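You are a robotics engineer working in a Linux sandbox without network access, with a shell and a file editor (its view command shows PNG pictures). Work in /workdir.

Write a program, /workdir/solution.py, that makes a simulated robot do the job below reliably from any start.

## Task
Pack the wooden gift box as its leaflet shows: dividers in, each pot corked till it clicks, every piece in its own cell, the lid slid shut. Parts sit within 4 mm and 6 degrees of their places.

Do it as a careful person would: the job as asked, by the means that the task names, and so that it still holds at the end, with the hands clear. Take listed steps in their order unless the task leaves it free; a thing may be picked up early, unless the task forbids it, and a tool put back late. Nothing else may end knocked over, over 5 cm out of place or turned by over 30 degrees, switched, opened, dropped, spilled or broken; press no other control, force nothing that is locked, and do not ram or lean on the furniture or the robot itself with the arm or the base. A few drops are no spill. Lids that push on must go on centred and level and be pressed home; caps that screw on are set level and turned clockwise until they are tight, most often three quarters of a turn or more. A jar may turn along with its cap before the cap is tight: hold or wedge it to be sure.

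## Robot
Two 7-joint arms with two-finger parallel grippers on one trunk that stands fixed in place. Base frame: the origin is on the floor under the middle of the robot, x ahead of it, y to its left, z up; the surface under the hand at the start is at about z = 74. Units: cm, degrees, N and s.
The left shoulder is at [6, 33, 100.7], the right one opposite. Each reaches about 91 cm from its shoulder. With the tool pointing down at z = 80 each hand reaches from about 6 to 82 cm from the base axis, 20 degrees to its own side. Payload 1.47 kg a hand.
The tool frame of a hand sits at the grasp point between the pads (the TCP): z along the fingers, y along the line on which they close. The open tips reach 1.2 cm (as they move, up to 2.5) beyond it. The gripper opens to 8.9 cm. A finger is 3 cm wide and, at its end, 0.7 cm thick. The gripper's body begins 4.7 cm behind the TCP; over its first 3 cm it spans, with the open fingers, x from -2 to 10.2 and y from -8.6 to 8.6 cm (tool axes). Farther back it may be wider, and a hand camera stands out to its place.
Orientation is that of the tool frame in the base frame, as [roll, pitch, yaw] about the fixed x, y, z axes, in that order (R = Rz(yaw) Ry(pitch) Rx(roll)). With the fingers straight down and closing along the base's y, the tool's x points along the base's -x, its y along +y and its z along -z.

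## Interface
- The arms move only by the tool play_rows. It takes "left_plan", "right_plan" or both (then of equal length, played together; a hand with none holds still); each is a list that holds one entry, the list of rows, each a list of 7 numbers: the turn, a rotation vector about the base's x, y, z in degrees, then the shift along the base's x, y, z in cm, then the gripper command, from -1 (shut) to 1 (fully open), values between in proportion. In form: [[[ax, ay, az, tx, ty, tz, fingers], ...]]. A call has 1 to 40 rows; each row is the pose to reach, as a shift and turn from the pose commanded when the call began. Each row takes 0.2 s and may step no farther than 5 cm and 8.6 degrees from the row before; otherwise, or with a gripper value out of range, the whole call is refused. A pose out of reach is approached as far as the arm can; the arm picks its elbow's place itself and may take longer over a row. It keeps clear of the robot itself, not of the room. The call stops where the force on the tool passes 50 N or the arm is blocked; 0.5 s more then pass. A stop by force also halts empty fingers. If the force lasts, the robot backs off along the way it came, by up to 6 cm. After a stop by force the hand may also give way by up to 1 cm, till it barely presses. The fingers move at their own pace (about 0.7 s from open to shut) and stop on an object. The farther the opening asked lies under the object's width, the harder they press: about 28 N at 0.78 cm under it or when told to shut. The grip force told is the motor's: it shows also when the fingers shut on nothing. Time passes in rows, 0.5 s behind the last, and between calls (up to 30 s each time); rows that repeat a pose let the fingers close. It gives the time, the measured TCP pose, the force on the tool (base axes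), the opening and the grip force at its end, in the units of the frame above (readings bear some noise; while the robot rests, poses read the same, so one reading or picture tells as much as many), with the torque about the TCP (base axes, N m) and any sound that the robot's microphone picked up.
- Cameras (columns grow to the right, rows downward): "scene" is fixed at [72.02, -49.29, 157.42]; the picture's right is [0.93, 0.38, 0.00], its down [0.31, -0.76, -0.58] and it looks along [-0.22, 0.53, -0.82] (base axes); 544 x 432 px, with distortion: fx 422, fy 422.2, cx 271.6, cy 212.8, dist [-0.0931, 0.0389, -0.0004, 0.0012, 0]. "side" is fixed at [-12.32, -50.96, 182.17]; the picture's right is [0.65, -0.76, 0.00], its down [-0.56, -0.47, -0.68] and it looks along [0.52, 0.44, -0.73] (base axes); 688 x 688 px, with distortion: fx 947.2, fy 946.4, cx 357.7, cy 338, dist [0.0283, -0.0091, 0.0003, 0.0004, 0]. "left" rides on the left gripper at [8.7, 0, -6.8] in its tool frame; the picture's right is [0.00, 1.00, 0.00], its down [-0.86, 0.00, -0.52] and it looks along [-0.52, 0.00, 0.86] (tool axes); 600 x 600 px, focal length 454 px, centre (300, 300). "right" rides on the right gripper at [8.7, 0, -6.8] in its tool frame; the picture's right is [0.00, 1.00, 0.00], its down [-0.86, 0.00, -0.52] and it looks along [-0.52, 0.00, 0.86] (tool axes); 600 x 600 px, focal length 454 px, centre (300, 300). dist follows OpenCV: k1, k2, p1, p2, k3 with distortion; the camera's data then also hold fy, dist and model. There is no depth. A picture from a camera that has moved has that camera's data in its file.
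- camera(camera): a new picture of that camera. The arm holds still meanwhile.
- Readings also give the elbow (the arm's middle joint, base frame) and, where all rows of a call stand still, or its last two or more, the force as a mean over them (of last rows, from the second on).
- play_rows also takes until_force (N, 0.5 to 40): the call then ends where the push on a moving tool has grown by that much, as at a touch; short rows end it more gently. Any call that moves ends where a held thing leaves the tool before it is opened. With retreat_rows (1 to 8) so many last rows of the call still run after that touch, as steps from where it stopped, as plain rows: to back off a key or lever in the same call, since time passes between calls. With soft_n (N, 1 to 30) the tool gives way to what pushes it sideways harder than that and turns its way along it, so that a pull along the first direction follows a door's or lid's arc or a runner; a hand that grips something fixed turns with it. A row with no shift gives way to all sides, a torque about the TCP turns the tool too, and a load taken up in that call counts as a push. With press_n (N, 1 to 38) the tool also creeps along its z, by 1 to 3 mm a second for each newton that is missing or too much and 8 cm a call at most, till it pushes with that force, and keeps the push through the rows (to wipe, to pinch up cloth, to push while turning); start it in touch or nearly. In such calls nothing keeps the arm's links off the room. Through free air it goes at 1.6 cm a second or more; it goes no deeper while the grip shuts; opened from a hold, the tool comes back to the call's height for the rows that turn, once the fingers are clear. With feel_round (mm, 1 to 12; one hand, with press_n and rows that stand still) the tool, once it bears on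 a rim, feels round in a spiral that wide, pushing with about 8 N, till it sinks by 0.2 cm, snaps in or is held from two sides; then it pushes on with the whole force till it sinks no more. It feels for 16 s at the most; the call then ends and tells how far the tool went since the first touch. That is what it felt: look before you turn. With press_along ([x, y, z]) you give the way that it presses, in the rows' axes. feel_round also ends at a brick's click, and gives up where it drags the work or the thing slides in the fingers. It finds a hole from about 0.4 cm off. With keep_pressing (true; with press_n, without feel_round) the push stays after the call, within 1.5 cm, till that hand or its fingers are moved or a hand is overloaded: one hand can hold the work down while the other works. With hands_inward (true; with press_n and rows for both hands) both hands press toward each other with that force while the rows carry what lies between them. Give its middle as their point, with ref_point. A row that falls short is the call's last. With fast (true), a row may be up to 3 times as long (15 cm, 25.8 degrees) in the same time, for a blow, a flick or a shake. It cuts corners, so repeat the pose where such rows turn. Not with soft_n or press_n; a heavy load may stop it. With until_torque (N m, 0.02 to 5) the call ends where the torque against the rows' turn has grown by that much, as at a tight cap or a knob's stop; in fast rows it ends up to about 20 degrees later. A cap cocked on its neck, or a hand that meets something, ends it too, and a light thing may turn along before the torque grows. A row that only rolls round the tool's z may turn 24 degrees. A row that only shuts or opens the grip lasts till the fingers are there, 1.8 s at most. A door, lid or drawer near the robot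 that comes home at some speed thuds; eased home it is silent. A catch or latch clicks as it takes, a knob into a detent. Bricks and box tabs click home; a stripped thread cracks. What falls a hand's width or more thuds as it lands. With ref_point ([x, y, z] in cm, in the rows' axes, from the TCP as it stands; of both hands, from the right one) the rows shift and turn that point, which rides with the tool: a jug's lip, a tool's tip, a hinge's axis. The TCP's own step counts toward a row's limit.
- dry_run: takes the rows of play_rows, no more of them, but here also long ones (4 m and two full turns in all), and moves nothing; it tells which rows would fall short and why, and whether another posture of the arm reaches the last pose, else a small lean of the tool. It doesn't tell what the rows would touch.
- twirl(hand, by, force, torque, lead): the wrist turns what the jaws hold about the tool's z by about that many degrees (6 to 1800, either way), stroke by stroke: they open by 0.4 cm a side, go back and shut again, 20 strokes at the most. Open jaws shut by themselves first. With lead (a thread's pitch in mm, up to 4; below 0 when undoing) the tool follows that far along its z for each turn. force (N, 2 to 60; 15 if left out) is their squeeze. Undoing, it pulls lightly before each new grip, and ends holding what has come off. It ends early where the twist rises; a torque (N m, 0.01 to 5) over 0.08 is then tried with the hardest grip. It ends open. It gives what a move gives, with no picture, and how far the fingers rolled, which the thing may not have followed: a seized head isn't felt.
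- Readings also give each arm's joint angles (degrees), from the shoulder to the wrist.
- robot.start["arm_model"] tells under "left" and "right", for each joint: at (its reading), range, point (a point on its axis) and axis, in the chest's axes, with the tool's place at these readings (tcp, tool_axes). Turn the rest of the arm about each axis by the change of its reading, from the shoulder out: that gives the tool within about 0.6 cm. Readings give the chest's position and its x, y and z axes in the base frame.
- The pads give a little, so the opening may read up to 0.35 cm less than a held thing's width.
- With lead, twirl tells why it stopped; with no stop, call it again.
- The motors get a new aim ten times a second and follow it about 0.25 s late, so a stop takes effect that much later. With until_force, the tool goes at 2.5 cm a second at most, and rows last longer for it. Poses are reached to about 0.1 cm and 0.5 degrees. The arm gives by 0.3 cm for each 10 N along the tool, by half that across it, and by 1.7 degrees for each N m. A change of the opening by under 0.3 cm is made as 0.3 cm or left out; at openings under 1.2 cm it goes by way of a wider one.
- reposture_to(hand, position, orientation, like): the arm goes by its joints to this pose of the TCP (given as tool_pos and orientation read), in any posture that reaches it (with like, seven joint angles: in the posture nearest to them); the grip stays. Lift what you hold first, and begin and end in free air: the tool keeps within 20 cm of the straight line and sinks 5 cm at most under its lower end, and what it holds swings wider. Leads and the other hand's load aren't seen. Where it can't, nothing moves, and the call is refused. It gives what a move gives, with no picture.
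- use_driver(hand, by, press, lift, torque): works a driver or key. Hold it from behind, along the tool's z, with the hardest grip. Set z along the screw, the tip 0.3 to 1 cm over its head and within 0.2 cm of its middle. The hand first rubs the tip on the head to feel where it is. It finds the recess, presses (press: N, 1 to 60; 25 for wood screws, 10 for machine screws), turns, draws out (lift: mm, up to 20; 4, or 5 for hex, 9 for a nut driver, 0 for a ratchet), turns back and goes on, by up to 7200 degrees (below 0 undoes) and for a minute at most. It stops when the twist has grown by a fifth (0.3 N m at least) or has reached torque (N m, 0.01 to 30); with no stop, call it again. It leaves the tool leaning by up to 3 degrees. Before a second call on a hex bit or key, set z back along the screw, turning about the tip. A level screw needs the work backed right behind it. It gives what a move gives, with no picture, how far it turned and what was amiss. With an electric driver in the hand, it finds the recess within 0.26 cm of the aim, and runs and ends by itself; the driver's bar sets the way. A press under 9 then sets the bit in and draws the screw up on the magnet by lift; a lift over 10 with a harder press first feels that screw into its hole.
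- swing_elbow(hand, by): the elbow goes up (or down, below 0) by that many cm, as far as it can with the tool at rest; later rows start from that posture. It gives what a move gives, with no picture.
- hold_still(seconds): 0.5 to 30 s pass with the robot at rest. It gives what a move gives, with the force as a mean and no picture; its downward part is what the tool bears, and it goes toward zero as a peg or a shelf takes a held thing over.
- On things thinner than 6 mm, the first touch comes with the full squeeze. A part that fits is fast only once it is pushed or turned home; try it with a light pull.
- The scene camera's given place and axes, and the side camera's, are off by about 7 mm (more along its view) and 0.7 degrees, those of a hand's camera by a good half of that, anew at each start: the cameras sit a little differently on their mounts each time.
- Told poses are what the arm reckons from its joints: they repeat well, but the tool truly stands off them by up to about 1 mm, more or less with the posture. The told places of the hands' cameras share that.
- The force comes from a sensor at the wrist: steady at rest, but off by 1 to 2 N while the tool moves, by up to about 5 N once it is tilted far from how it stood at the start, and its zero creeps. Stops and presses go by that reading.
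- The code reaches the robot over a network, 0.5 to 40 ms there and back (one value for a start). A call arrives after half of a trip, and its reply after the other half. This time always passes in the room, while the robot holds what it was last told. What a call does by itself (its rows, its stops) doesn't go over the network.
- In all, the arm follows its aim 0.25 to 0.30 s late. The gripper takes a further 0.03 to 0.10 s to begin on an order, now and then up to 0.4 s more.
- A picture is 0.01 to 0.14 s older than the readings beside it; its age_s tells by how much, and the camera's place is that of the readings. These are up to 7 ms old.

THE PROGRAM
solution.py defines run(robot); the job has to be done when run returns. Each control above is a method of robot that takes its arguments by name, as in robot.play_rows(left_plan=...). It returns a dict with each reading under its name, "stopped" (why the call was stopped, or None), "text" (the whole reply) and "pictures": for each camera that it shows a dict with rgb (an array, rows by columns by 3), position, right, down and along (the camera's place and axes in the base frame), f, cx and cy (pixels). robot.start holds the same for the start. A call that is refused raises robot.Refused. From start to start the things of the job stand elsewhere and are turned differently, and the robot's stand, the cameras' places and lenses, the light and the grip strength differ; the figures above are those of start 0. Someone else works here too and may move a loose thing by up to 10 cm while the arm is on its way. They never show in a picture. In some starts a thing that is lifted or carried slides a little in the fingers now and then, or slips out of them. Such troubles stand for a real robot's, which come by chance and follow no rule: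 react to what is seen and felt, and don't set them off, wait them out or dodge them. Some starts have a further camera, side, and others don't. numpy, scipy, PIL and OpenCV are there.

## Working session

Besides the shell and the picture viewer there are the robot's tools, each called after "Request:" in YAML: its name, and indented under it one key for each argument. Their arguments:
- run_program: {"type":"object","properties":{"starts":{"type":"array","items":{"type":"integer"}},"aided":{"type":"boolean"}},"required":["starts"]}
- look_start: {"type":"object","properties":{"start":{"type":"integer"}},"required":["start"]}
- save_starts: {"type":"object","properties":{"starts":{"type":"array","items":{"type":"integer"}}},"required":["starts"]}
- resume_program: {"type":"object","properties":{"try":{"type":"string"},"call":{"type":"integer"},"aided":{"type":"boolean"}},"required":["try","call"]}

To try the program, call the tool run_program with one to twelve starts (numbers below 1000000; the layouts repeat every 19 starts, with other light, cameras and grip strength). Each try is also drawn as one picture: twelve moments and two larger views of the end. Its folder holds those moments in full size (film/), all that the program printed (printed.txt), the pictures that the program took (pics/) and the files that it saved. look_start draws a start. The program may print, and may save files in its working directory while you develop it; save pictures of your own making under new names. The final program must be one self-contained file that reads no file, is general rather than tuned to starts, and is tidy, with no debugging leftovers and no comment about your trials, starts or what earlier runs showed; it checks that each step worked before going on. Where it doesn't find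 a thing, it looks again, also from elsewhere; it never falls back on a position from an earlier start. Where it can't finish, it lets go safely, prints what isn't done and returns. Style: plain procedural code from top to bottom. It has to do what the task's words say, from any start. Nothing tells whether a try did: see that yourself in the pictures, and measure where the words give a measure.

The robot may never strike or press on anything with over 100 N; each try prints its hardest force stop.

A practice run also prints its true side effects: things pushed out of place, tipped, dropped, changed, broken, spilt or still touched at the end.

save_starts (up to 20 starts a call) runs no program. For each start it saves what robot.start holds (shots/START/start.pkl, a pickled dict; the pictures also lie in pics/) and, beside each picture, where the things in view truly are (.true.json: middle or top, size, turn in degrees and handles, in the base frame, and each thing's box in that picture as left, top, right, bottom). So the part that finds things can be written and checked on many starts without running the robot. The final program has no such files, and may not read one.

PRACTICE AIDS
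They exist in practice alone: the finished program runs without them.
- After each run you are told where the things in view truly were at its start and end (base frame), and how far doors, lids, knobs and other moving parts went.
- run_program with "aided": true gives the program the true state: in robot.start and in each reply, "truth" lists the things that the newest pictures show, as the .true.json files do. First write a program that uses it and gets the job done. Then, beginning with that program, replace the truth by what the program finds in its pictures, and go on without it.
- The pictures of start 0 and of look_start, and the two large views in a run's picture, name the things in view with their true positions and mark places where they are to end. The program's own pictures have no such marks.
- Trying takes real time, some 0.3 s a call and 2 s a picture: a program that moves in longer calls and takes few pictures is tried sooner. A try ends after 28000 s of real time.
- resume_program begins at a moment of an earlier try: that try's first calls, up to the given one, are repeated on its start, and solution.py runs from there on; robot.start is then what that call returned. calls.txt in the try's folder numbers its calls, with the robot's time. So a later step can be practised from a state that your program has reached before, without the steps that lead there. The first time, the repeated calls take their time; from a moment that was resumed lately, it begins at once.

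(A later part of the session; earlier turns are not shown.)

```bash
cd /workdir && ls src src_v1 tmp runs && wc -l src/*.py && cat src/a_head.py src/b_shapes.py
```

```text
runs:
002_start0
003_start0
004_start0
005_start0
006_start0
007_start1
007_start2
007_start3
007_start4
008_start10
008_start11
008_start13
008_start17
008_start18
008_start6
008_start8
008_start9
009_start0
010_start1
010_start10
010_start11
010_start12
010_start2
010_start3
010_start4
010_start5
010_start6
010_start7
010_start8
010_start9

src:
a_head.py
b_shapes.py
c_see.py
d_arm.py
e_world.py
f_hand.py
g_job.py
x_dev.py

src_v1:
a_head.py
b_shapes.py
c_see.py
d_arm.py
e_world.py
f_hand.py
g_job.py
x_dev.py

tmp:
a.png
b.png
c.png
cal.pkl
cal.py
cal2.py
cal3.py
col.pkl
col.py
det.py
fing.py
lax.py
map.py
ov.py
prof.py
scenes0.png
scenes12.png
scenes18.png
scenes6.png
t1.py
tint.pkl
tint.py
x_left.npy
x_right.npy
   66 src/a_head.py
   78 src/b_shapes.py
  278 src/c_see.py
  152 src/d_arm.py
  231 src/e_world.py
  196 src/f_hand.py
  240 src/g_job.py
   88 src/x_dev.py
 1329 total
"""Pack the wooden gift box: dividers, corked pots, burner and match holder, then the lid.

Lengths are in cm, angles in degrees, poses are 4 x 4 matrices in the base frame.
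"""
import itertools

import cv2
import numpy as np
from scipy import ndimage
from scipy.optimize import least_squares
from scipy.spatial.transform import Rotation

TABLE = 74.0
SIDE = {'left': 1, 'right': -1}
UP = np.array([0.0, 0.0, 1.0])


# ---------------------------------------------------------------- poses

def frame(shift=(0, 0, 0), yaw=0.0, pitch=0.0, roll=0.0):
    pose = np.eye(4)
    pose[:3, :3] = Rotation.from_euler('xyz', [roll, pitch, yaw], degrees=True).as_matrix()
    pose[:3, 3] = shift
    return pose


def apply(pose, points):
    return np.asarray(points, float) @ pose[:3, :3].T + pose[:3, 3]


def inverse(pose):
    return np.linalg.inv(pose)


def shifted(pose, shift):
    return frame(shift) @ pose


def nudged(pose, step):
    """The pose turned about its origin by the rotation vector step[:3] and shifted by step[3:]."""
    moved = pose.copy()
    moved[:3, :3] = Rotation.from_rotvec(step[:3], degrees=True).as_matrix() @ pose[:3, :3]
    moved[:3, 3] += step[3:]
    return moved


def step_between(a, b):
    turn = Rotation.from_matrix(b[:3, :3] @ a[:3, :3].T).as_rotvec(degrees=True)
    return np.r_[turn, b[:3, 3] - a[:3, 3]]


def distance(a, b):
    return np.linalg.norm(a[:3, 3] - b[:3, 3])


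def heading(vector):
    return np.degrees(np.arctan2(vector[1], vector[0]))


def wrap(angle):
    return (angle + 180) % 360 - 180


def lattice(*axes):
    return np.array(list(itertools.product(*axes)), float)


# ---------------------------------------------------------------- shapes
# A shape has convex parts (points, colour), the lowest first, and further edges (start, end, open side).

# Against the colour of the table: hue, its half width, and the least saturation in a thing's middle and at its
# outline, where glossy things fade.
COLOURS = {'red': (-8, 14, 0.45, 0.3), 'green': (-130, 21, 0.22, 0.15), 'purple': (42, 23, 0.22, 0.15),
           'blue': (95, 28, 0.16, 0.12), 'yellow': (-65, 12, 0.6, 0.36), 'cork': (-40, 15, 0.36, 0.3),
           'wood': (-52, 17, 0.42, 0.42), 'cream': (-48, 23, 0.22, 0.22)}
POTS = ('red', 'green', 'yellow', 'purple')
LENGTH = {'long': 15.5, 'short': 10.2}
DIVIDER_HEIGHT = 3.4
BOX_FLOOR, BOX_SILL, BOX_TOP = 0.6, 6.6, 7.48
HANDLE = 7.6


def block(xs, ys, zs):
    return lattice(xs, ys, zs)


def turned(*profile):
    """Rings round the z axis, one for each (radius, height)."""
    angle = np.radians(np.arange(0, 360, 7.5))
    return np.vstack([np.c_[r * np.cos(angle), r * np.sin(angle), np.full(48, z)] for r, z in profile])


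def tip(width):
    """How far the finger tips reach beyond the TCP at this opening."""
    return np.sqrt(5.5 ** 2 - (width / 2 - 0.9) ** 2) - 3.054


def divider_part(kind, y=0.0, z=0.0):
    return block((-LENGTH[kind] / 2, LENGTH[kind] / 2), (y - 0.15, y + 0.15), (z, z + DIVIDER_HEIGHT)), 'wood'


def make_shapes():
    pot = turned((2.15, 0), (2.21, 0.3), (2.21, 2.95), (1.64, 4.4))
    stand = block((-2.6, 2.6), (-5.1, 5.1), (0, 1.3)), 'cork'
    parts = {
        'cork': [(turned((1.0, 0), (1.15, 0.3), (1.15, 0.7)), 'cork'), (turned((1.37, 0.7), (1.37, 2.08)), 'cork')],
        'burner': [(turned((2.12, 0), (2.15, 0.3), (0.9, 1.1)), 'yellow'), (turned((0.55, 1.1), (0.55, 3)), 'yellow'),
                   (turned((0.55, 3), (1.35, 4), (1.33, 5.6)), 'yellow')],
        'match holder': [(turned((2.15, 0), (2.15, 2.2), (1.85, 2.7)), 'blue'),
                         (turned((1.31, 2.7), (1.31, 5.2), (1.15, 5.6)), 'matches')],
        'long': [divider_part('long')],
        'short': [divider_part('short')],
        'stand': [stand],
        'rack': [stand, *(divider_part(kind, y, 0.4) for kind, y in (('short', -3.6), ('short', 0), ('long', 3.6)))],
        'box': [(np.vstack([block((-8.7, 8.7), (-6.04, 6.04), (0, BOX_SILL)),
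                            block((-8.7, 6.5), (-6.04, 6.04), [BOX_TOP])]), 'wood')],
        'lid': [(block((-8.4, 6.74), (-5.2, 5.2), [0.33]), 'cream'),
                (block((6.8, 8.4), (-2.5, 2.5), (0.3, 2.1)), 'cork')],
    }
    for colour in POTS:
        parts[colour + ' pot'] = [(pot, colour)]
        parts[colour + ' corked'] = [(pot, colour), (turned((1.37, 4.45), (1.37, 5.83)), 'cork')]
    shapes = {name: {'parts': parts[name], 'edges': []} for name in parts}
    for side in (1, -1):
        shapes['box']['edges'].append(((-7.8, side * 5.15, BOX_TOP), (7.3, side * 5.15, BOX_TOP), (0, -side, 0)))
        shapes['lid']['edges'].append(((-7.2, side * 4.57, 0.33), (5.6, side * 4.57, 0.33), (0, 0, 0)))
    shapes['box']['edges'] += [((-8.2, -4.8, BOX_TOP), (-8.2, 4.8, BOX_TOP), (0.1, 0, 0)),
                               ((7.8, -4.8, BOX_SILL), (7.8, 4.8, BOX_SILL), (-0.1, 0, 0))]
    shapes['lid']['edges'] += [((x, -4.3, 0.33), (x, 4.3, 0.33), (0, 0, 0)) for x in (-7.57, 5.91)]
    return shapes


SHAPES = make_shapes()
ROUND = set(SHAPES) - {'long', 'short', 'rack', 'stand', 'box', 'lid'}

# For each kind of shape: the height of the finger tips over its foot, and its width there.
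GRIPS = {'cork': (0.7, 2.74), 'pot': (1.2, 4.4), 'corked': (4.55, 2.74), 'burner': (3.3, 2.75), 'holder': (3.3, 2.6),
         'long': (1.3, 0.3), 'short': (1.3, 0.3), 'lid': (0.5, 1.6), 'box': (6.3, 0.9)}
# Where each piece goes, in the box's axes (x points to the end where the lid enters), in the leaflet's order.
DIVIDERS = {'long divider': (0, 0), 'first short divider': (-2.65, 90), 'second short divider': (2.65, 90)}
CELLS = {'red pot': (-5.2, 2.65), 'green pot': (5.2, 2.65), 'burner': (0, -2.65), 'match holder': (0, 2.65),
         'yellow pot': (-5.2, -2.65), 'purple pot': (5.2, -2.65)}
LID_SHUT, LID_OUT = 0.25, 16.65
```

```bash
cd /workdir && cat src/c_see.py
```

```text
# ---------------------------------------------------------------- pictures

def ramp(value, width):
    return np.clip(value / width + 0.5, 0, 1)


def likeness(colour, sample, at_outline=False):
    """How much samples of a view's tint have this colour, from 0 to 1."""
    red, blue, light = sample[..., 0], sample[..., 1], sample[..., 2]
    if colour == 'table':
        return ramp(0.13 - abs(red), 0.06) * ramp(0.17 - abs(blue + 0.1), 0.06) * ramp(light + 0.8 - 2 * blue, 0.2)
    if colour == 'matches':
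        return ramp(red - 0.15, 0.1)
    hue, half, *least = COLOURS[colour]
    saturation, off = np.hypot(red, blue), abs(wrap(np.degrees(np.arctan2(blue, red)) - hue))
    like = ramp(half + at_outline * 25 * (0.8 - saturation).clip(0, 0.3) - off, 10)
    like *= ramp(saturation - least[at_outline], 0.14)
    return like * ramp(0.62 - saturation, 0.1) * ramp(light + 0.1, 0.3) if colour == 'cream' else like


def log_colour(rgb):
    return np.log(cv2.GaussianBlur(rgb.astype(np.float32), (0, 0), 0.9) + 6)


def table_colour(pictures):
    """The lit table is the bluer half of all that is neither dark nor strongly coloured."""
    pixels = np.vstack([log_colour(picture['rgb'])[:380:4, ::4].reshape(-1, 3) for picture in pictures])
    blueness = pixels[:, 2] - pixels[:, 0]
    pixels = pixels[(pixels[:, 1] > np.percentile(pixels[:, 1], 60) - 0.3) & (blueness > 0.05)]
    blueness = pixels[:, 2] - pixels[:, 0]
    return np.median(pixels[blueness >= np.median(blueness)], axis=0)


def make_view(picture, tool, width, lens):
    """A picture with its tint against the table, the camera's true pose, and the fingers blanked out."""
    camera = np.eye(4)
    camera[:3] = np.c_[picture['right'], picture['down'], picture['along'], picture['position']]
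    log = log_colour(picture['rgb']) - lens['table']
    tint = np.dstack([log[..., 0] - log[..., 1], log[..., 2] - log[..., 1], log[..., 1], np.ones_like(log[..., 1])])
    view = {'rgb': cv2.GaussianBlur(picture['rgb'].astype(np.float32), (0, 0), 0.7), 'tint': tint,
            'camera': camera @ lens['mount'], 'focal': picture['f'], 'tool': tool, 'width': width,
            'centre': np.array([picture['cx'], picture['cy']]) - 0.5}
    return view


def project(view, points):
    local = (points - view['camera'][:3, 3]) @ view['camera'][:3, :3]
    return local[..., :2] / np.maximum(local[..., 2:], 0.5) * view['focal'] + view['centre']


def sample(image, uv):
    flat = uv.reshape(-1, uv.shape[-2], 2).astype(np.float32)
    return cv2.remap(image, flat, None, cv2.INTER_LINEAR).reshape(*uv.shape[:-1], -1)


def blank(view, points, margin=4):
    """Mark as unseen what lies behind the convex body round these points."""
    hull = cv2.convexHull(project(view, points).round().astype(np.int32))
    cv2.fillConvexPoly(view['tint'], hull, (0, 0, 0, 0))
    cv2.polylines(view['tint'], [hull], True, (0, 0, 0, 0), 2 * margin)


def blank_fingers(view, margin):
    reach, half = tip(view['width']), view['width'] / 2
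    for side in (1, -1):
        for xs, ys, zs in (((-1.5, 1.5), (0, 0.65), (0, -3.8)), ((-1.3, 1.3), (0, 1.25), (-1.5, -5.2)),
                           ((-1.6, 1.6), (0.3, 1.9), (-3.2, -5.2)), ((-1.6, 1.6), (0.3, 4.0), (-4.4, -7))):
            blank(view, apply(view['tool'], block(xs, side * (half + np.array(ys)), reach + np.array(zs))), margin)


def silhouette(view, shape, pose):
    """For each part: points on its outline (in the shape's axes), their outward normals in the picture, its colour."""
    found, covers = [], []
    for points, colour in reversed(shape['parts']):
        uv = project(view, apply(pose, points))
        corner = cv2.convexHull(uv.astype(np.float32), returnPoints=False)[:, 0]
        sides = uv[np.roll(corner, -1)] - uv[corner]
        lengths = np.linalg.norm(sides, axis=1) + 1e-9
        normals = sides[:, ::-1] * [1, -1] / lengths[:, None]
        count = int(np.clip(lengths.sum() / 5, 12, 120))
        along = (np.arange(count) + 0.5) / count * lengths.sum()
        k = np.searchsorted(np.cumsum(lengths), along)
        rest = ((np.cumsum(lengths)[k] - along) / lengths[k])[:, None]
        spots = points[corner[k]] * rest + points[np.roll(corner, -1)[k]] * (1 - rest)
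        free = np.ones(count, bool)
        for cover_normals, cover_offsets in covers:
            free &= (project(view, apply(pose, spots)) @ cover_normals.T - cover_offsets).max(axis=1) > 2
        covers.append((normals, (uv[corner] * normals).sum(axis=1)))
        if free.any():
            found.append((spots[free], normals[k][free], colour))
    return found


def edge_points(view, shape, pose):
    """Points with normals on the silhouette and on those further edges that hide what lies behind them."""
    found = [(spots, normals) for spots, normals, _ in silhouette(view, shape, pose)]
    eye = apply(inverse(pose), view['camera'][:3, 3])
    for start, end, open_side in shape['edges']:
        if (eye - start) @ open_side < 0.25 * (eye[2] - start[2]) or not any(open_side):
            ends = project(view, apply(pose, [start, end]))
            length = np.linalg.norm(ends[1] - ends[0]) + 1e-9
            spots = np.linspace(start, end, int(np.clip(length / 6, 4, 24)))
            found.append((spots, np.tile((ends[1] - ends[0])[::-1] * [1, -1] / length, (len(spots), 1))))
    return np.vstack([f[0] for f in found]), np.vstack([f[1] for f in found])


def agreement(views, shape, pose, steps, gap):
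    """For each step from the pose: how far the parts' colours end on their outlines, from 0 to 1."""
    turns = Rotation.from_rotvec(steps[:, :3], degrees=True).as_matrix() @ pose[:3, :3]
    total, seen, count = np.zeros(len(steps)), np.zeros(len(steps)), 1e-9
    for view in views:
        reach = max(2.0, gap * view['focal'] / distance(view['camera'], pose))
        parts = silhouette(view, shape, pose)
        for spots, normals, colour in parts:
            uv = project(view, spots @ turns.transpose(0, 2, 1) + (pose[:3, 3] + steps[:, 3:])[:, None])
            inner, outer = sample(view['tint'], uv - reach * normals), sample(view['tint'], uv + reach * normals)
            shown = (inner[..., 3] > 0.99) & (outer[..., 3] > 0.99)
            total += ((likeness(colour, inner, True) - likeness(colour, outer, True)) * shown).sum(axis=1)
            seen += shown.sum(axis=1)
            count += len(spots) / len(views)
    return total / np.maximum(seen + 0.03 * count, 0.3 * count)


def search(views, shape, pose, freedom):
    """The pose, within one unit of each row of freedom, whose outline agrees best with the views."""
    for span, gap in ((1, 0.2), (0.25, 0.08)):
        steps = lattice(*[np.linspace(-span, span, 9)] * len(freedom)) @ freedom
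        score = agreement(views, shape, pose, steps, gap)
        best = score > score.max() - 0.01
        middle = np.linalg.norm(steps - steps[best].mean(axis=0), axis=1)
        pose = nudged(pose, steps[np.where(best, middle, np.inf).argmin()])
    return pose


def edge_hits(view, shape, pose, reach):
    """Edge points of the shape, their normals, and where along these the picture changes most; also how many show."""
    spots, normals = edge_points(view, shape, pose)
    uv, offsets = project(view, apply(pose, spots)), np.arange(-reach - 1, reach + 1.01, 0.25)
    line = uv[:, None] + offsets[:, None] * normals[:, None]
    profile = sum(sample(view['rgb'], line + k * normals[:, None, ::-1] * [1, -1]) for k in (-2, -1, 0, 1, 2)) / 5
    change = np.linalg.norm(profile[:, 8:] - profile[:, :-8], axis=2)
    offsets, peak = offsets[4:-4], change.argmax(axis=1)
    weight = (change - 0.8 * change.max(axis=1, keepdims=True)).clip(0) * (abs(offsets - offsets[peak, None]) < 2)
    hits = uv + ((weight @ offsets) / (weight.sum(axis=1) + 1e-9))[:, None] * normals
    shown = sample(view['tint'], line)[..., 3].min(axis=1) > 0.99
    clear = shown & (peak > 0) & (peak < len(offsets) - 1) & (change.max(axis=1) > 7)
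    return spots[clear], normals[clear], hits[clear], shown.sum()


def misses(view, pose, found):
    spots, normals, hits, _ = found
    return ((project(view, apply(pose, spots)) - hits) * normals).sum(axis=1)


def refine(views, shape, pose, freedom):
    """Draw the shape's edges onto those in the views. Returns the pose and the share of edge points met."""
    amounts = np.zeros(len(freedom))
    for reach in (4, 2.5, 2):
        found = [edge_hits(view, shape, nudged(pose, amounts @ freedom), reach) for view in views]

        def errors(trial):
            moved = nudged(pose, trial @ freedom)
            return np.concatenate([misses(view, moved, f) for view, f in zip(views, found)] + [trial * 0.5])
        result = least_squares(errors, amounts, loss='cauchy', f_scale=0.6, xtol=1e-4, ftol=1e-4)
        amounts = result.x
    met = (abs(result.fun[:-len(freedom)]) < 1).sum() / (sum(f[3] for f in found) + 5)
    return nudged(pose, amounts @ freedom), met


def on_table(span, turn=0.0):
    """The freedom to slide on the table by span and to turn there by turn."""
    rows = [[0, 0, 0, span, 0, 0], [0, 0, 0, 0, span, 0]] + [[0, 0, turn, 0, 0, 0]] * bool(turn)
    return np.array(rows, float)


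def fit(views, shape, pose, freedom):
    """The best pose near the given one, with a score from 0 to 1 for its colours and its edges."""
    pose, met = refine(views, shape, search(views, shape, pose, freedom), freedom)
    return pose, (agreement(views, shape, pose, np.zeros((1, 6)), 0.18)[0] + met) / 2


def calibrate(views, box):
    """Fit the mount of one hand's camera and the box's pose together. Returns both and the share of edges met."""
    shape, slide = SHAPES['box'], on_table(1, 1)
    values = np.zeros(9)
    for span, reach in ((1.6, 2), (0.5, 2), (0, 4), (0, 2.5), (0, 2)):
        found = []
        for view in views:
            view = {**view, 'camera': view['camera'] @ nudged(np.eye(4), values[:6])}
            pose = nudged(box, values[6:] @ slide)
            if span:
                pose = search([view], shape, pose, np.eye(6)[3:] * span)
                pose, _ = refine([view], shape, pose, np.diag([1, 1, 1, 0.5, 0.5, 0.5]))
            found.append(edge_hits(view, shape, pose, reach))

        def errors(trial):
            mount, pose = nudged(np.eye(4), trial[:6]), nudged(box, trial[6:] @ slide)
            return np.concatenate([misses({**view, 'camera': view['camera'] @ mount}, pose, f)
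                                   for view, f in zip(views, found)] + [trial * 0.5])
        result = least_squares(errors, values, loss='cauchy', f_scale=2 if span else 0.6, ftol=1e-5)
        values = result.x
    met = (abs(result.fun[:-9]) < 1).sum() / (sum(f[3] for f in found) + 50)
    return nudged(np.eye(4), values[:6]), nudged(box, values[6:] @ slide), met


# ---------------------------------------------------------------- finding things on the table

CELL = 0.4
GRID = np.stack(np.meshgrid(np.arange(16, 96, CELL), np.arange(-64, 64, CELL), indexing='ij'), axis=-1)


def from_above(views, colour, height):
    """On the grid at this height over the table: the sum of the views' likeness to the colour, and their number."""
    points = np.dstack([GRID, np.full(GRID.shape[:2], TABLE + height)])
    total, count = np.zeros((2, *GRID.shape[:2]), np.float32)
    for view in views:
        tint = sample(view['tint'], project(view, points))
        total += likeness(colour, tint) * (tint[..., 3] > 0.99)
        count += tint[..., 3] > 0.99
    return total, count


def stencil(shape, colour, yaw, band):
    """A filter that answers to the parts of this colour: a band inside their footprint less a band outside."""
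    size = int((max(np.hypot(p[:, 0], p[:, 1]).max() for p, _ in shape['parts']) + 2 * band) / CELL) + 1
    inside = np.zeros((2 * size + 1, 2 * size + 1), np.uint8)
    for points in (p for p, part_colour in shape['parts'] if part_colour == colour):
        corners = (apply(frame(yaw=yaw), points)[:, 1::-1] / CELL + size) * 16
        cv2.fillConvexPoly(inside, cv2.convexHull(corners.round().astype(np.int32)), 1, shift=4)
    inner = (inside > 0) & (ndimage.distance_transform_edt(inside) * CELL <= band)
    outer = (inside == 0) & (ndimage.distance_transform_edt(1 - inside) * CELL <= band + CELL)
    return (inner / inner.sum() - outer / outer.sum()).astype(np.float32)


def candidates(views, name, count):
    """Rough poses of the places that look most like this shape from above."""
    shape = SHAPES[name]
    points, colour = shape['parts'][0]
    total, seen = from_above(views, colour, 1.2 if name in ROUND else points[:, 2].mean())
    like = total / np.maximum(seen, 1)
    yaws = [0] if name in ROUND else np.arange(0, 180, 6)
    band = {'lid': 0.8, 'box': 2.5}.get(name, 1.5)
    answers = np.array([cv2.filter2D(like, -1, stencil(shape, colour, yaw, band)) for yaw in yaws])
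    best = answers.max(axis=0)
    peaks = np.argwhere((best == ndimage.maximum_filter(best, 9)) & (best > 0.12))
    peaks = sorted(map(tuple, peaks), key=lambda at: -best[at])[:count]
    return [frame((*GRID[at], TABLE), yaws[answers[:, at[0], at[1]].argmax()]) for at in peaks]


def best_views(views, shape, pose, count=4):
    """The views that show most of the shape, from close by and from above."""
    points = apply(pose, np.vstack([p[::max(1, len(p) // 12)] for p, _ in shape['parts']]))

    def worth(view):
        shown = (sample(view['tint'], project(view, points))[:, 3] > 0.99).mean()
        away = view['camera'][:3, 3] - pose[:3, 3]
        return shown ** 2 * away[2] ** 2 / np.linalg.norm(away) ** 2.5
    return sorted(views, key=worth)[-count:]


def judge(views, shape, pose, freedom):
    """Fit in all views, then score each on its own, as they differ a little; the worst is left out."""
    pose, _ = fit(views, shape, pose, freedom)
    scores = sorted(fit([view], shape, pose, on_table(0.3))[1] for view in views)
    return pose, np.mean(scores[len(scores) > 2:])


def find(views, name, count=3):
    """The fits of the upright shape at its candidate places, as (pose, score), the best first."""
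    shape, found = SHAPES[name], []
    flipped = {'box': [frame(yaw=180)], 'rack': [frame(yaw=180)], 'lid': [frame((-1.66, 0, 0), 180)]}.get(name, [])
    for rough in candidates(views, name, count):
        near = best_views(views, shape, rough)
        for flip in [frame(), *flipped]:
            found.append(judge(near, shape, rough @ flip, on_table(1.2, 0 if name in ROUND else 6)))
    return sorted(found, key=lambda f: -f[1])
```

```bash
cd /workdir && cat src/d_arm.py src/e_world.py
```

```text
# ---------------------------------------------------------------- the arms

STATE = {}
OPEN = 8.9
HIGH = TABLE + 16


class Trouble(Exception):
    """A step did not go as planned, and the table has to be looked at anew."""


def call(control, **arguments):
    """Use one of the robot's moving controls, and note its readings and any sound."""
    reply = getattr(STATE['robot'], control)(**arguments)
    STATE['reply'] = reply
    STATE['heard'] += str(reply.get('heard') or '')
    return reply


def tool_pose(hand):
    roll, pitch, yaw = STATE['reply'][hand + '_orientation']
    return frame(STATE['reply'][hand + '_tool_pos'], yaw, pitch, roll)


def width_of(hand):
    return STATE['reply'][hand + '_grip_width']


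def other(hand):
    return 'right' if hand == 'left' else 'left'


def pointing_down(position, yaw, lean=0.0):
    """A tool pose. At yaw 0 the camera is on the robot's side; a positive lean lowers the camera's side."""
    return frame(position, yaw, 180 - lean)


def raised(pose, height):
    return shifted(pose, max(0.0, height - pose[2, 3]) * UP)


def from_shoulder(hand, point):
    return np.array([point[0] - 6, point[1] - 33 * SIDE[hand]])


def wrist_roll(hand, pose):
    """The tool's yaw against the line from the shoulder, 0 to 360. The last joint cannot pass through 0."""
    return (heading(pose[:3, 1]) - 90 - heading(from_shoulder(hand, pose[:3, 3]))) % 360


def slack(hand, pose):
    """How much farther the arm could stretch at this pose; below 0 it is out of reach."""
    wrist = pose[:3, 3] - 24.7 * pose[:3, 2] - (6, 33 * SIDE[hand], 100.7)
    along = wrist @ pose[:3, 2]
    stretch = np.hypot(np.sqrt(wrist @ wrist - along ** 2) - 7.6, along)
    return min(62.6 - stretch, stretch - 20, 162 - abs(wrist_roll(hand, pose) - 180))


def reaches(hand, pose, spare=0.0):
    return min(slack(hand, pose), slack(hand, raised(pose, HIGH))) >= spare


def upright_posture(hand, pose):
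    """Joint angles with the arm in a vertical plane and the elbow on top."""
    wrist = pose[:3, 3] - 24.7 * pose[:3, 2]
    out, rise = np.linalg.norm(from_shoulder(hand, wrist)) - 7.6, wrist[2] - 100.7
    upper, lower, span = 29.77, 35.12, min(np.hypot(out, rise), 64.0)
    lift = np.degrees(np.arctan2(out, rise) - np.arccos((upper ** 2 + span ** 2 - lower ** 2) / (2 * upper * span)))
    bend = 180 - np.degrees(np.arccos((upper ** 2 + lower ** 2 - span ** 2) / (2 * upper * lower)))
    shoulder, elbow = lift - 10.2, bend + 22.9
    angles = (-SIDE[hand] * heading(from_shoulder(hand, wrist)), shoulder, 0, elbow, 0, 180 - shoulder - elbow,
              SIDE[hand] * (wrist_roll(hand, pose) - 180))
    return [float(angle) for angle in angles]


def line(hand, start, end, stride=4.0):
    """Poses along the straight way from start to end, turning the way round that the last joint allows."""
    swing = heading(end[:3, 1]) - heading(start[:3, 1])
    bearing = heading(from_shoulder(hand, end[:3, 3])) - heading(from_shoulder(hand, start[:3, 3]))
    swing += 360 * round((wrist_roll(hand, end) - wrist_roll(hand, start) + bearing - swing) / 360)
    swing = np.array([0, 0, swing, 0, 0, 0])
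    rest = step_between(start, nudged(end, -swing))
    turn = abs(swing[2]) + np.linalg.norm(rest[:3])
    count = int(max(np.linalg.norm(rest[3:]) / stride, turn / min(7.0, 6 * stride))) + 1
    return [nudged(nudged(start, rest * k / count), swing * k / count) for k in range(1, count + 1)]


def check_load(hand):
    load = STATE['load']
    if load and load['hand'] == hand and width_of(hand) < load['width'] - min(0.4, load['width'] / 2):
        raise Trouble(f"the {load['name']} slipped out of the fingers")


def play(hand, poses, **options):
    """Move through the poses. Returns whether the move was stopped."""
    base, fingers = tool_pose(hand), 2 * STATE['opening'][hand] / OPEN - 1
    for first in range(0, len(poses), 24):
        batch = poses[first:first + 24]
        rows = [[*map(float, step_between(base, pose)), float(fingers)] for pose in batch]
        stopped = call('play_rows', **{hand + '_plan': [rows]}, **options)['stopped']
        check_load(hand)
        if stopped:
            return True
        base = batch[-1]
    return False


def go(hand, target, stride=4.0):
    """Move to the target through free air, and make up for what the move fell short."""
    for _ in range(3):
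        if play(hand, line(hand, tool_pose(hand), target, stride) + [target]):
            raise Trouble(f'the {hand} hand was stopped on its way')
        error = step_between(tool_pose(hand), target)
        if np.linalg.norm(error[3:]) < 0.14 and np.linalg.norm(error[:3]) < 0.7:
            return
    if np.linalg.norm(error[3:]) > 0.4 or np.linalg.norm(error[:3]) > 2:
        raise Trouble(f'the {hand} hand fell short of its goal')


def feel(hand, target, force=6.0, stride=0.35):
    """Move towards the target until something is touched. Returns how much of the way is left."""
    start = tool_pose(hand)
    play(hand, line(hand, start, target, stride), until_force=force)
    return (target - tool_pose(hand))[:3, 3] @ (target - start)[:3, 3] / distance(start, target)


def set_fingers(hand, width):
    if width != STATE['opening'][hand]:
        STATE['opening'][hand] = width
        play(hand, [tool_pose(hand)])


def rise(hand, height=HIGH):
    pose = tool_pose(hand)
    if pose[2, 3] < height - 0.5:
        play(hand, line(hand, pose, raised(pose, height)))


def swing_to(hand, target):
    """Take an empty hand to a pose high over the table."""
    rise(hand)
    orientation = Rotation.from_matrix(target[:3, :3]).as_euler('xyz', degrees=True)
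    call('reposture_to', hand=hand, position=target[:3, 3].tolist(), orientation=orientation.tolist(),
         like=upright_posture(hand, target))


def park(hand):
    rest = pointing_down((30, 50 * SIDE[hand], TABLE + 30), 75 * SIDE[hand])
    if distance(tool_pose(hand), rest) > 2:
        swing_to(hand, rest)


# ---------------------------------------------------------------- looking at the table

def snap(hand):
    return STATE['robot'].camera(camera=hand)['pictures'][hand], tool_pose(hand), width_of(hand)


def view_of(hand, shot, margin=4):
    view = make_view(*shot, STATE['lens'][hand])
    blank_fingers(view, margin)
    return view


def blank_shape(view, shape, pose, margin=5):
    for points, _ in shape['parts']:
        blank(view, apply(pose, points), margin)


def look(hand):
    return view_of(hand, snap(hand))


def tour(hand, poses):
    """A picture from each of these high poses."""
    park(other(hand))
    shots = []
    for pose in poses:
        swing_to(hand, pose)
        play(hand, [tool_pose(hand)])
        shots.append(snap(hand))
        set_fingers(hand, OPEN)
    return shots


def overview_poses(hand, shift=(0, 0)):
    places = np.array([(42, 32), (60, 30), (60, 6), (42, 8)]) + shift
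    return [pointing_down((x, y * SIDE[hand], TABLE + 33), 180, -15) for x, y in places]


def poses_round(hand, point, height):
    """Poses that show a point from four sides, as near to it as the arm reaches."""
    away = from_shoulder(hand, point)
    place = point[:2] - away / np.linalg.norm(away) * max(2, np.linalg.norm(away) - 63)
    return [pointing_down((*place, TABLE + height), heading(away) + roll) for roll in (30, 110, 190, 280)]


def look_round(hand, point, height=21):
    return [view_of(hand, shot) for shot in tour(hand, poses_round(hand, point, height))]


def overview(shift=(0, 0)):
    rise('left')
    rise('right')
    return [view_of(hand, shot) for hand in SIDE for shot in tour(hand, overview_poses(hand, shift))]


def calibrate_cameras():
    """Find the box, and from four sides of it the true mounts of both cameras. Returns all views taken."""
    for shift in ((0, 0), (3, -4), (-5, 5)):
        shots = {}
        for hand in SIDE:
            set_fingers(hand, OPEN)
            shots[hand] = tour(hand, overview_poses(hand, shift))
            STATE['lens'][hand] = {'mount': np.eye(4), 'table': table_colour([shot[0] for shot in shots[hand]])}
        found = find([view_of(hand, shot, 25) for hand in SIDE for shot in shots[hand]], 'box')
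        shares = []
        for hand in ('right', 'left') if found else ():
            box = found[0][0]
            shots[hand] += tour(hand, poses_round(hand, box[:3, 3], 21))
            views = [view_of(hand, shot, 25) for shot in shots[hand]]
            views = best_views(views[:4], SHAPES['box'], box, 2) + views[4:]
            mount, box, met = max((calibrate(views, box @ frame(yaw=flip)) for flip in (0, 180)), key=lambda c: c[2])
            STATE['lens'][hand]['mount'] = mount
            shares.append(met)
        if shares and min(shares) > 0.5:
            return [view_of(hand, shot) for hand in SIDE for shot in shots[hand]]
    raise Trouble('the box was not seen well enough to set up the cameras')


def put(name, shape, pose):
    STATE['things'][name] = {'shape': shape, 'pose': pose}


def pose_of(name):
    if name not in STATE['things']:
        raise Trouble(f'the {name} was not found')
    return STATE['things'][name]['pose']


def shape_of(name):
    return SHAPES[STATE['things'][name]['shape']]


def bounds(shape):
    points = np.vstack([p for p, _ in shape['parts']])
    return points.min(axis=0), points.max(axis=0)


def taken(pose):
    """Whether this place lies within a thing that is already known."""
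    for thing in STATE['things'].values():
        low, high = bounds(SHAPES[thing['shape']])
        local = apply(inverse(thing['pose']), pose[:3, 3])
        if (low[:2] < local[:2]).all() and (local[:2] < high[:2]).all():
            return True
    return False


def note_things(views):
    """Find what is still to be packed. Returns the names of what is missing."""
    STATE['things'] = {name: thing for name, thing in STATE['things'].items() if name == 'stand'}
    wanted = [name for name in ('box', 'lid', 'burner', 'match holder', *(colour + ' pot' for colour in POTS))
              if name not in STATE['packed']]
    for name in wanted:
        shape = name.replace(' pot', ' corked') if name in STATE['corked'] else name
        for pose, score in find(views, shape):
            if score > 0.45 and not taken(pose):
                put(name, shape, pose)
                break
    if 'stand' not in STATE['things']:
        for pose, score in find(views, 'rack')[:1]:
            if score > 0.35:
                put('stand', 'stand', pose)
    for name, y in zip(DIVIDERS, (3.6, 0, -3.6)):
        if name not in STATE['packed']:
            wanted.append(name)
            if 'stand' in STATE['things']:
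                put(name, name.split()[-2], pose_of('stand') @ frame((0, y, 0.4)))
    corks = [f'cork {k + 1}' for k in range(len(POTS) - len(STATE['corked']))]
    found = [pose for pose, score in find(views, 'cork', 12) if score > 0.5 and not taken(pose)] if corks else []
    for name, pose in zip(corks, found):
        put(name, 'cork', pose)
    return [name for name in wanted + corks if name not in STATE['things']]


def disc(cells):
    return (np.hypot(*np.mgrid[-cells:cells + 1, -cells:cells + 1]) <= cells + 0.3).astype(np.uint8)


def note_clutter(views):
    """A height map of all else: whatever is not bare table counts as 5 cm high, and the leaflets slope up."""
    for view in views:
        for name, thing in STATE['things'].items():
            blank_shape(view, shape_of(name), thing['pose'])
    bare, seen = from_above(views, 'table', 0)
    clutter = (bare <= 0.3 * seen) & ((seen > 0) | (cv2.dilate(footprints(STATE['things']), disc(9)) == 0))
    clutter = cv2.morphologyEx(clutter.astype(np.uint8), cv2.MORPH_OPEN, disc(1))
    paper, seen = from_above(views, 'paper', 0)
    paper = cv2.morphologyEx((paper > 0.5 * seen).astype(np.uint8) & clutter, cv2.MORPH_CLOSE, disc(3))
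    paper = np.maximum.accumulate(cv2.morphologyEx(paper, cv2.MORPH_OPEN, np.ones((5, 30), np.uint8)), axis=0)
    slope = cv2.dilate(np.minimum(1.4 * CELL * paper.cumsum(axis=0), 27), np.ones((1, 5), np.uint8))
    STATE['clutter'] = np.maximum(5.0 * clutter, slope).astype(np.float32)


def survey(views):
    """Note where everything is; where something is missing, look from other places as well."""
    for shift in ((4, -6), (-7, 8), None):
        missing = note_things(views)
        if not missing or shift is None:
            break
        views = overview(shift) + (look_round('left', pose_of('box')[:3, 3]) if 'box' not in missing else [])
    note_clutter(views)


# ---------------------------------------------------------------- free room

MARGINS = ((0, 0.1), (1, 0.25), (2, 0.5), (3, 0.9), (5, 1.4))


def footprints(names):
    """A height map of these things."""
    heights = np.zeros(GRID.shape[:2], np.float32)
    for name in names:
        for points, _ in shape_of(name)['parts']:
            points, layer = apply(pose_of(name), points), np.zeros_like(heights)
            corners = ((points[:, :2] - GRID[0, 0])[:, ::-1] / CELL * 16).round().astype(np.int32)
            cv2.fillConvexPoly(layer, cv2.convexHull(corners), float(points[:, 2].max() - TABLE), shift=4)
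            heights = np.maximum(heights, layer)
    return heights


def obstacles(*without):
    """Height maps of all but the named things, grown sideways and upwards by each of the margins."""
    heights = np.maximum(STATE['clutter'], footprints(name for name in STATE['things'] if name not in without))
    grown = [cv2.dilate(heights, disc(cells)) for cells, _ in MARGINS]
    return np.array([layer + over * (layer > 0) for layer, (_, over) in zip(grown, MARGINS)])


def overlap(maps, points):
    """For each margin, how far each point lies under the map."""
    i, j = np.clip(((points[:, :2] - GRID[0, 0]) / CELL).round().astype(int), 0, np.array(GRID.shape[:2]) - 1).T
    return maps[:, i, j] - (points[:, 2] - TABLE)


def room(maps, points):
    """How clear the points are: above 0 they touch nothing, and each further 1 is a wider margin kept."""
    hit = (overlap(maps, points) > 0).mean(axis=1)
    return (hit == 0).sum() - hit.mean()


def hand_points(opening):
    """Points on the lower and outer sides of the gripper and its camera, in the tool's axes."""
    rungs = ((0, 0), (0.7, 0), (1.4, 0.75), (1.9, 3.2), (3.0, 4.6), (4.2, 6.0))
    fingers = [(x, side * (opening / 2 + out), tip(opening) - back)
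               for x in (-1.5, 0, 1.5) for side in (1, -1) for out, back in rungs]
    return np.vstack([fingers, lattice(np.linspace(-2, 10.2, 10), np.linspace(-5, 5, 9), [-4.7]),
                      lattice(np.linspace(-4, 11.5, 7), np.linspace(-5.5, 5.5, 5), [-7.7, -14])])


def body_points(shape):
    low, high = bounds(shape)
    return lattice(*(np.linspace(low[k], high[k], int((high[k] - low[k]) / 1.2) + 2) for k in (0, 1)),
                   (low[2], high[2]))


def free_places(name, yaws, margin):
    """Poses on the table at which the thing is clear of all else by the margin, those nearest to it first."""
    pose, places, costs = pose_of(name), [], []
    blocked = (obstacles(name)[0] > 0).astype(np.float32)
    corners = body_points(shape_of(name))
    size = int((np.hypot(corners[:, 0], corners[:, 1]).max() + margin) / CELL) + 2
    for yaw in yaws:
        shadow = np.zeros((2 * size + 1, 2 * size + 1), np.uint8)
        outline = (apply(frame(yaw=yaw), corners)[:, 1::-1] / CELL + size).round().astype(np.int32)
        cv2.fillConvexPoly(shadow, cv2.convexHull(outline), 1)
        shadow = cv2.dilate(shadow, disc(round(margin / CELL))).astype(np.float32)
        for x, y in GRID[::4, ::4][cv2.filter2D(blocked, -1, shadow)[::4, ::4] < 0.5]:
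            places.append((x, y, yaw))
            costs.append(np.hypot(x - pose[0, 3], y - pose[1, 3]) + abs(wrap(yaw - heading(pose[:3, 0]))) / 12)
    return (frame((*places[k][:2], TABLE), places[k][2]) for k in np.argsort(costs))
```

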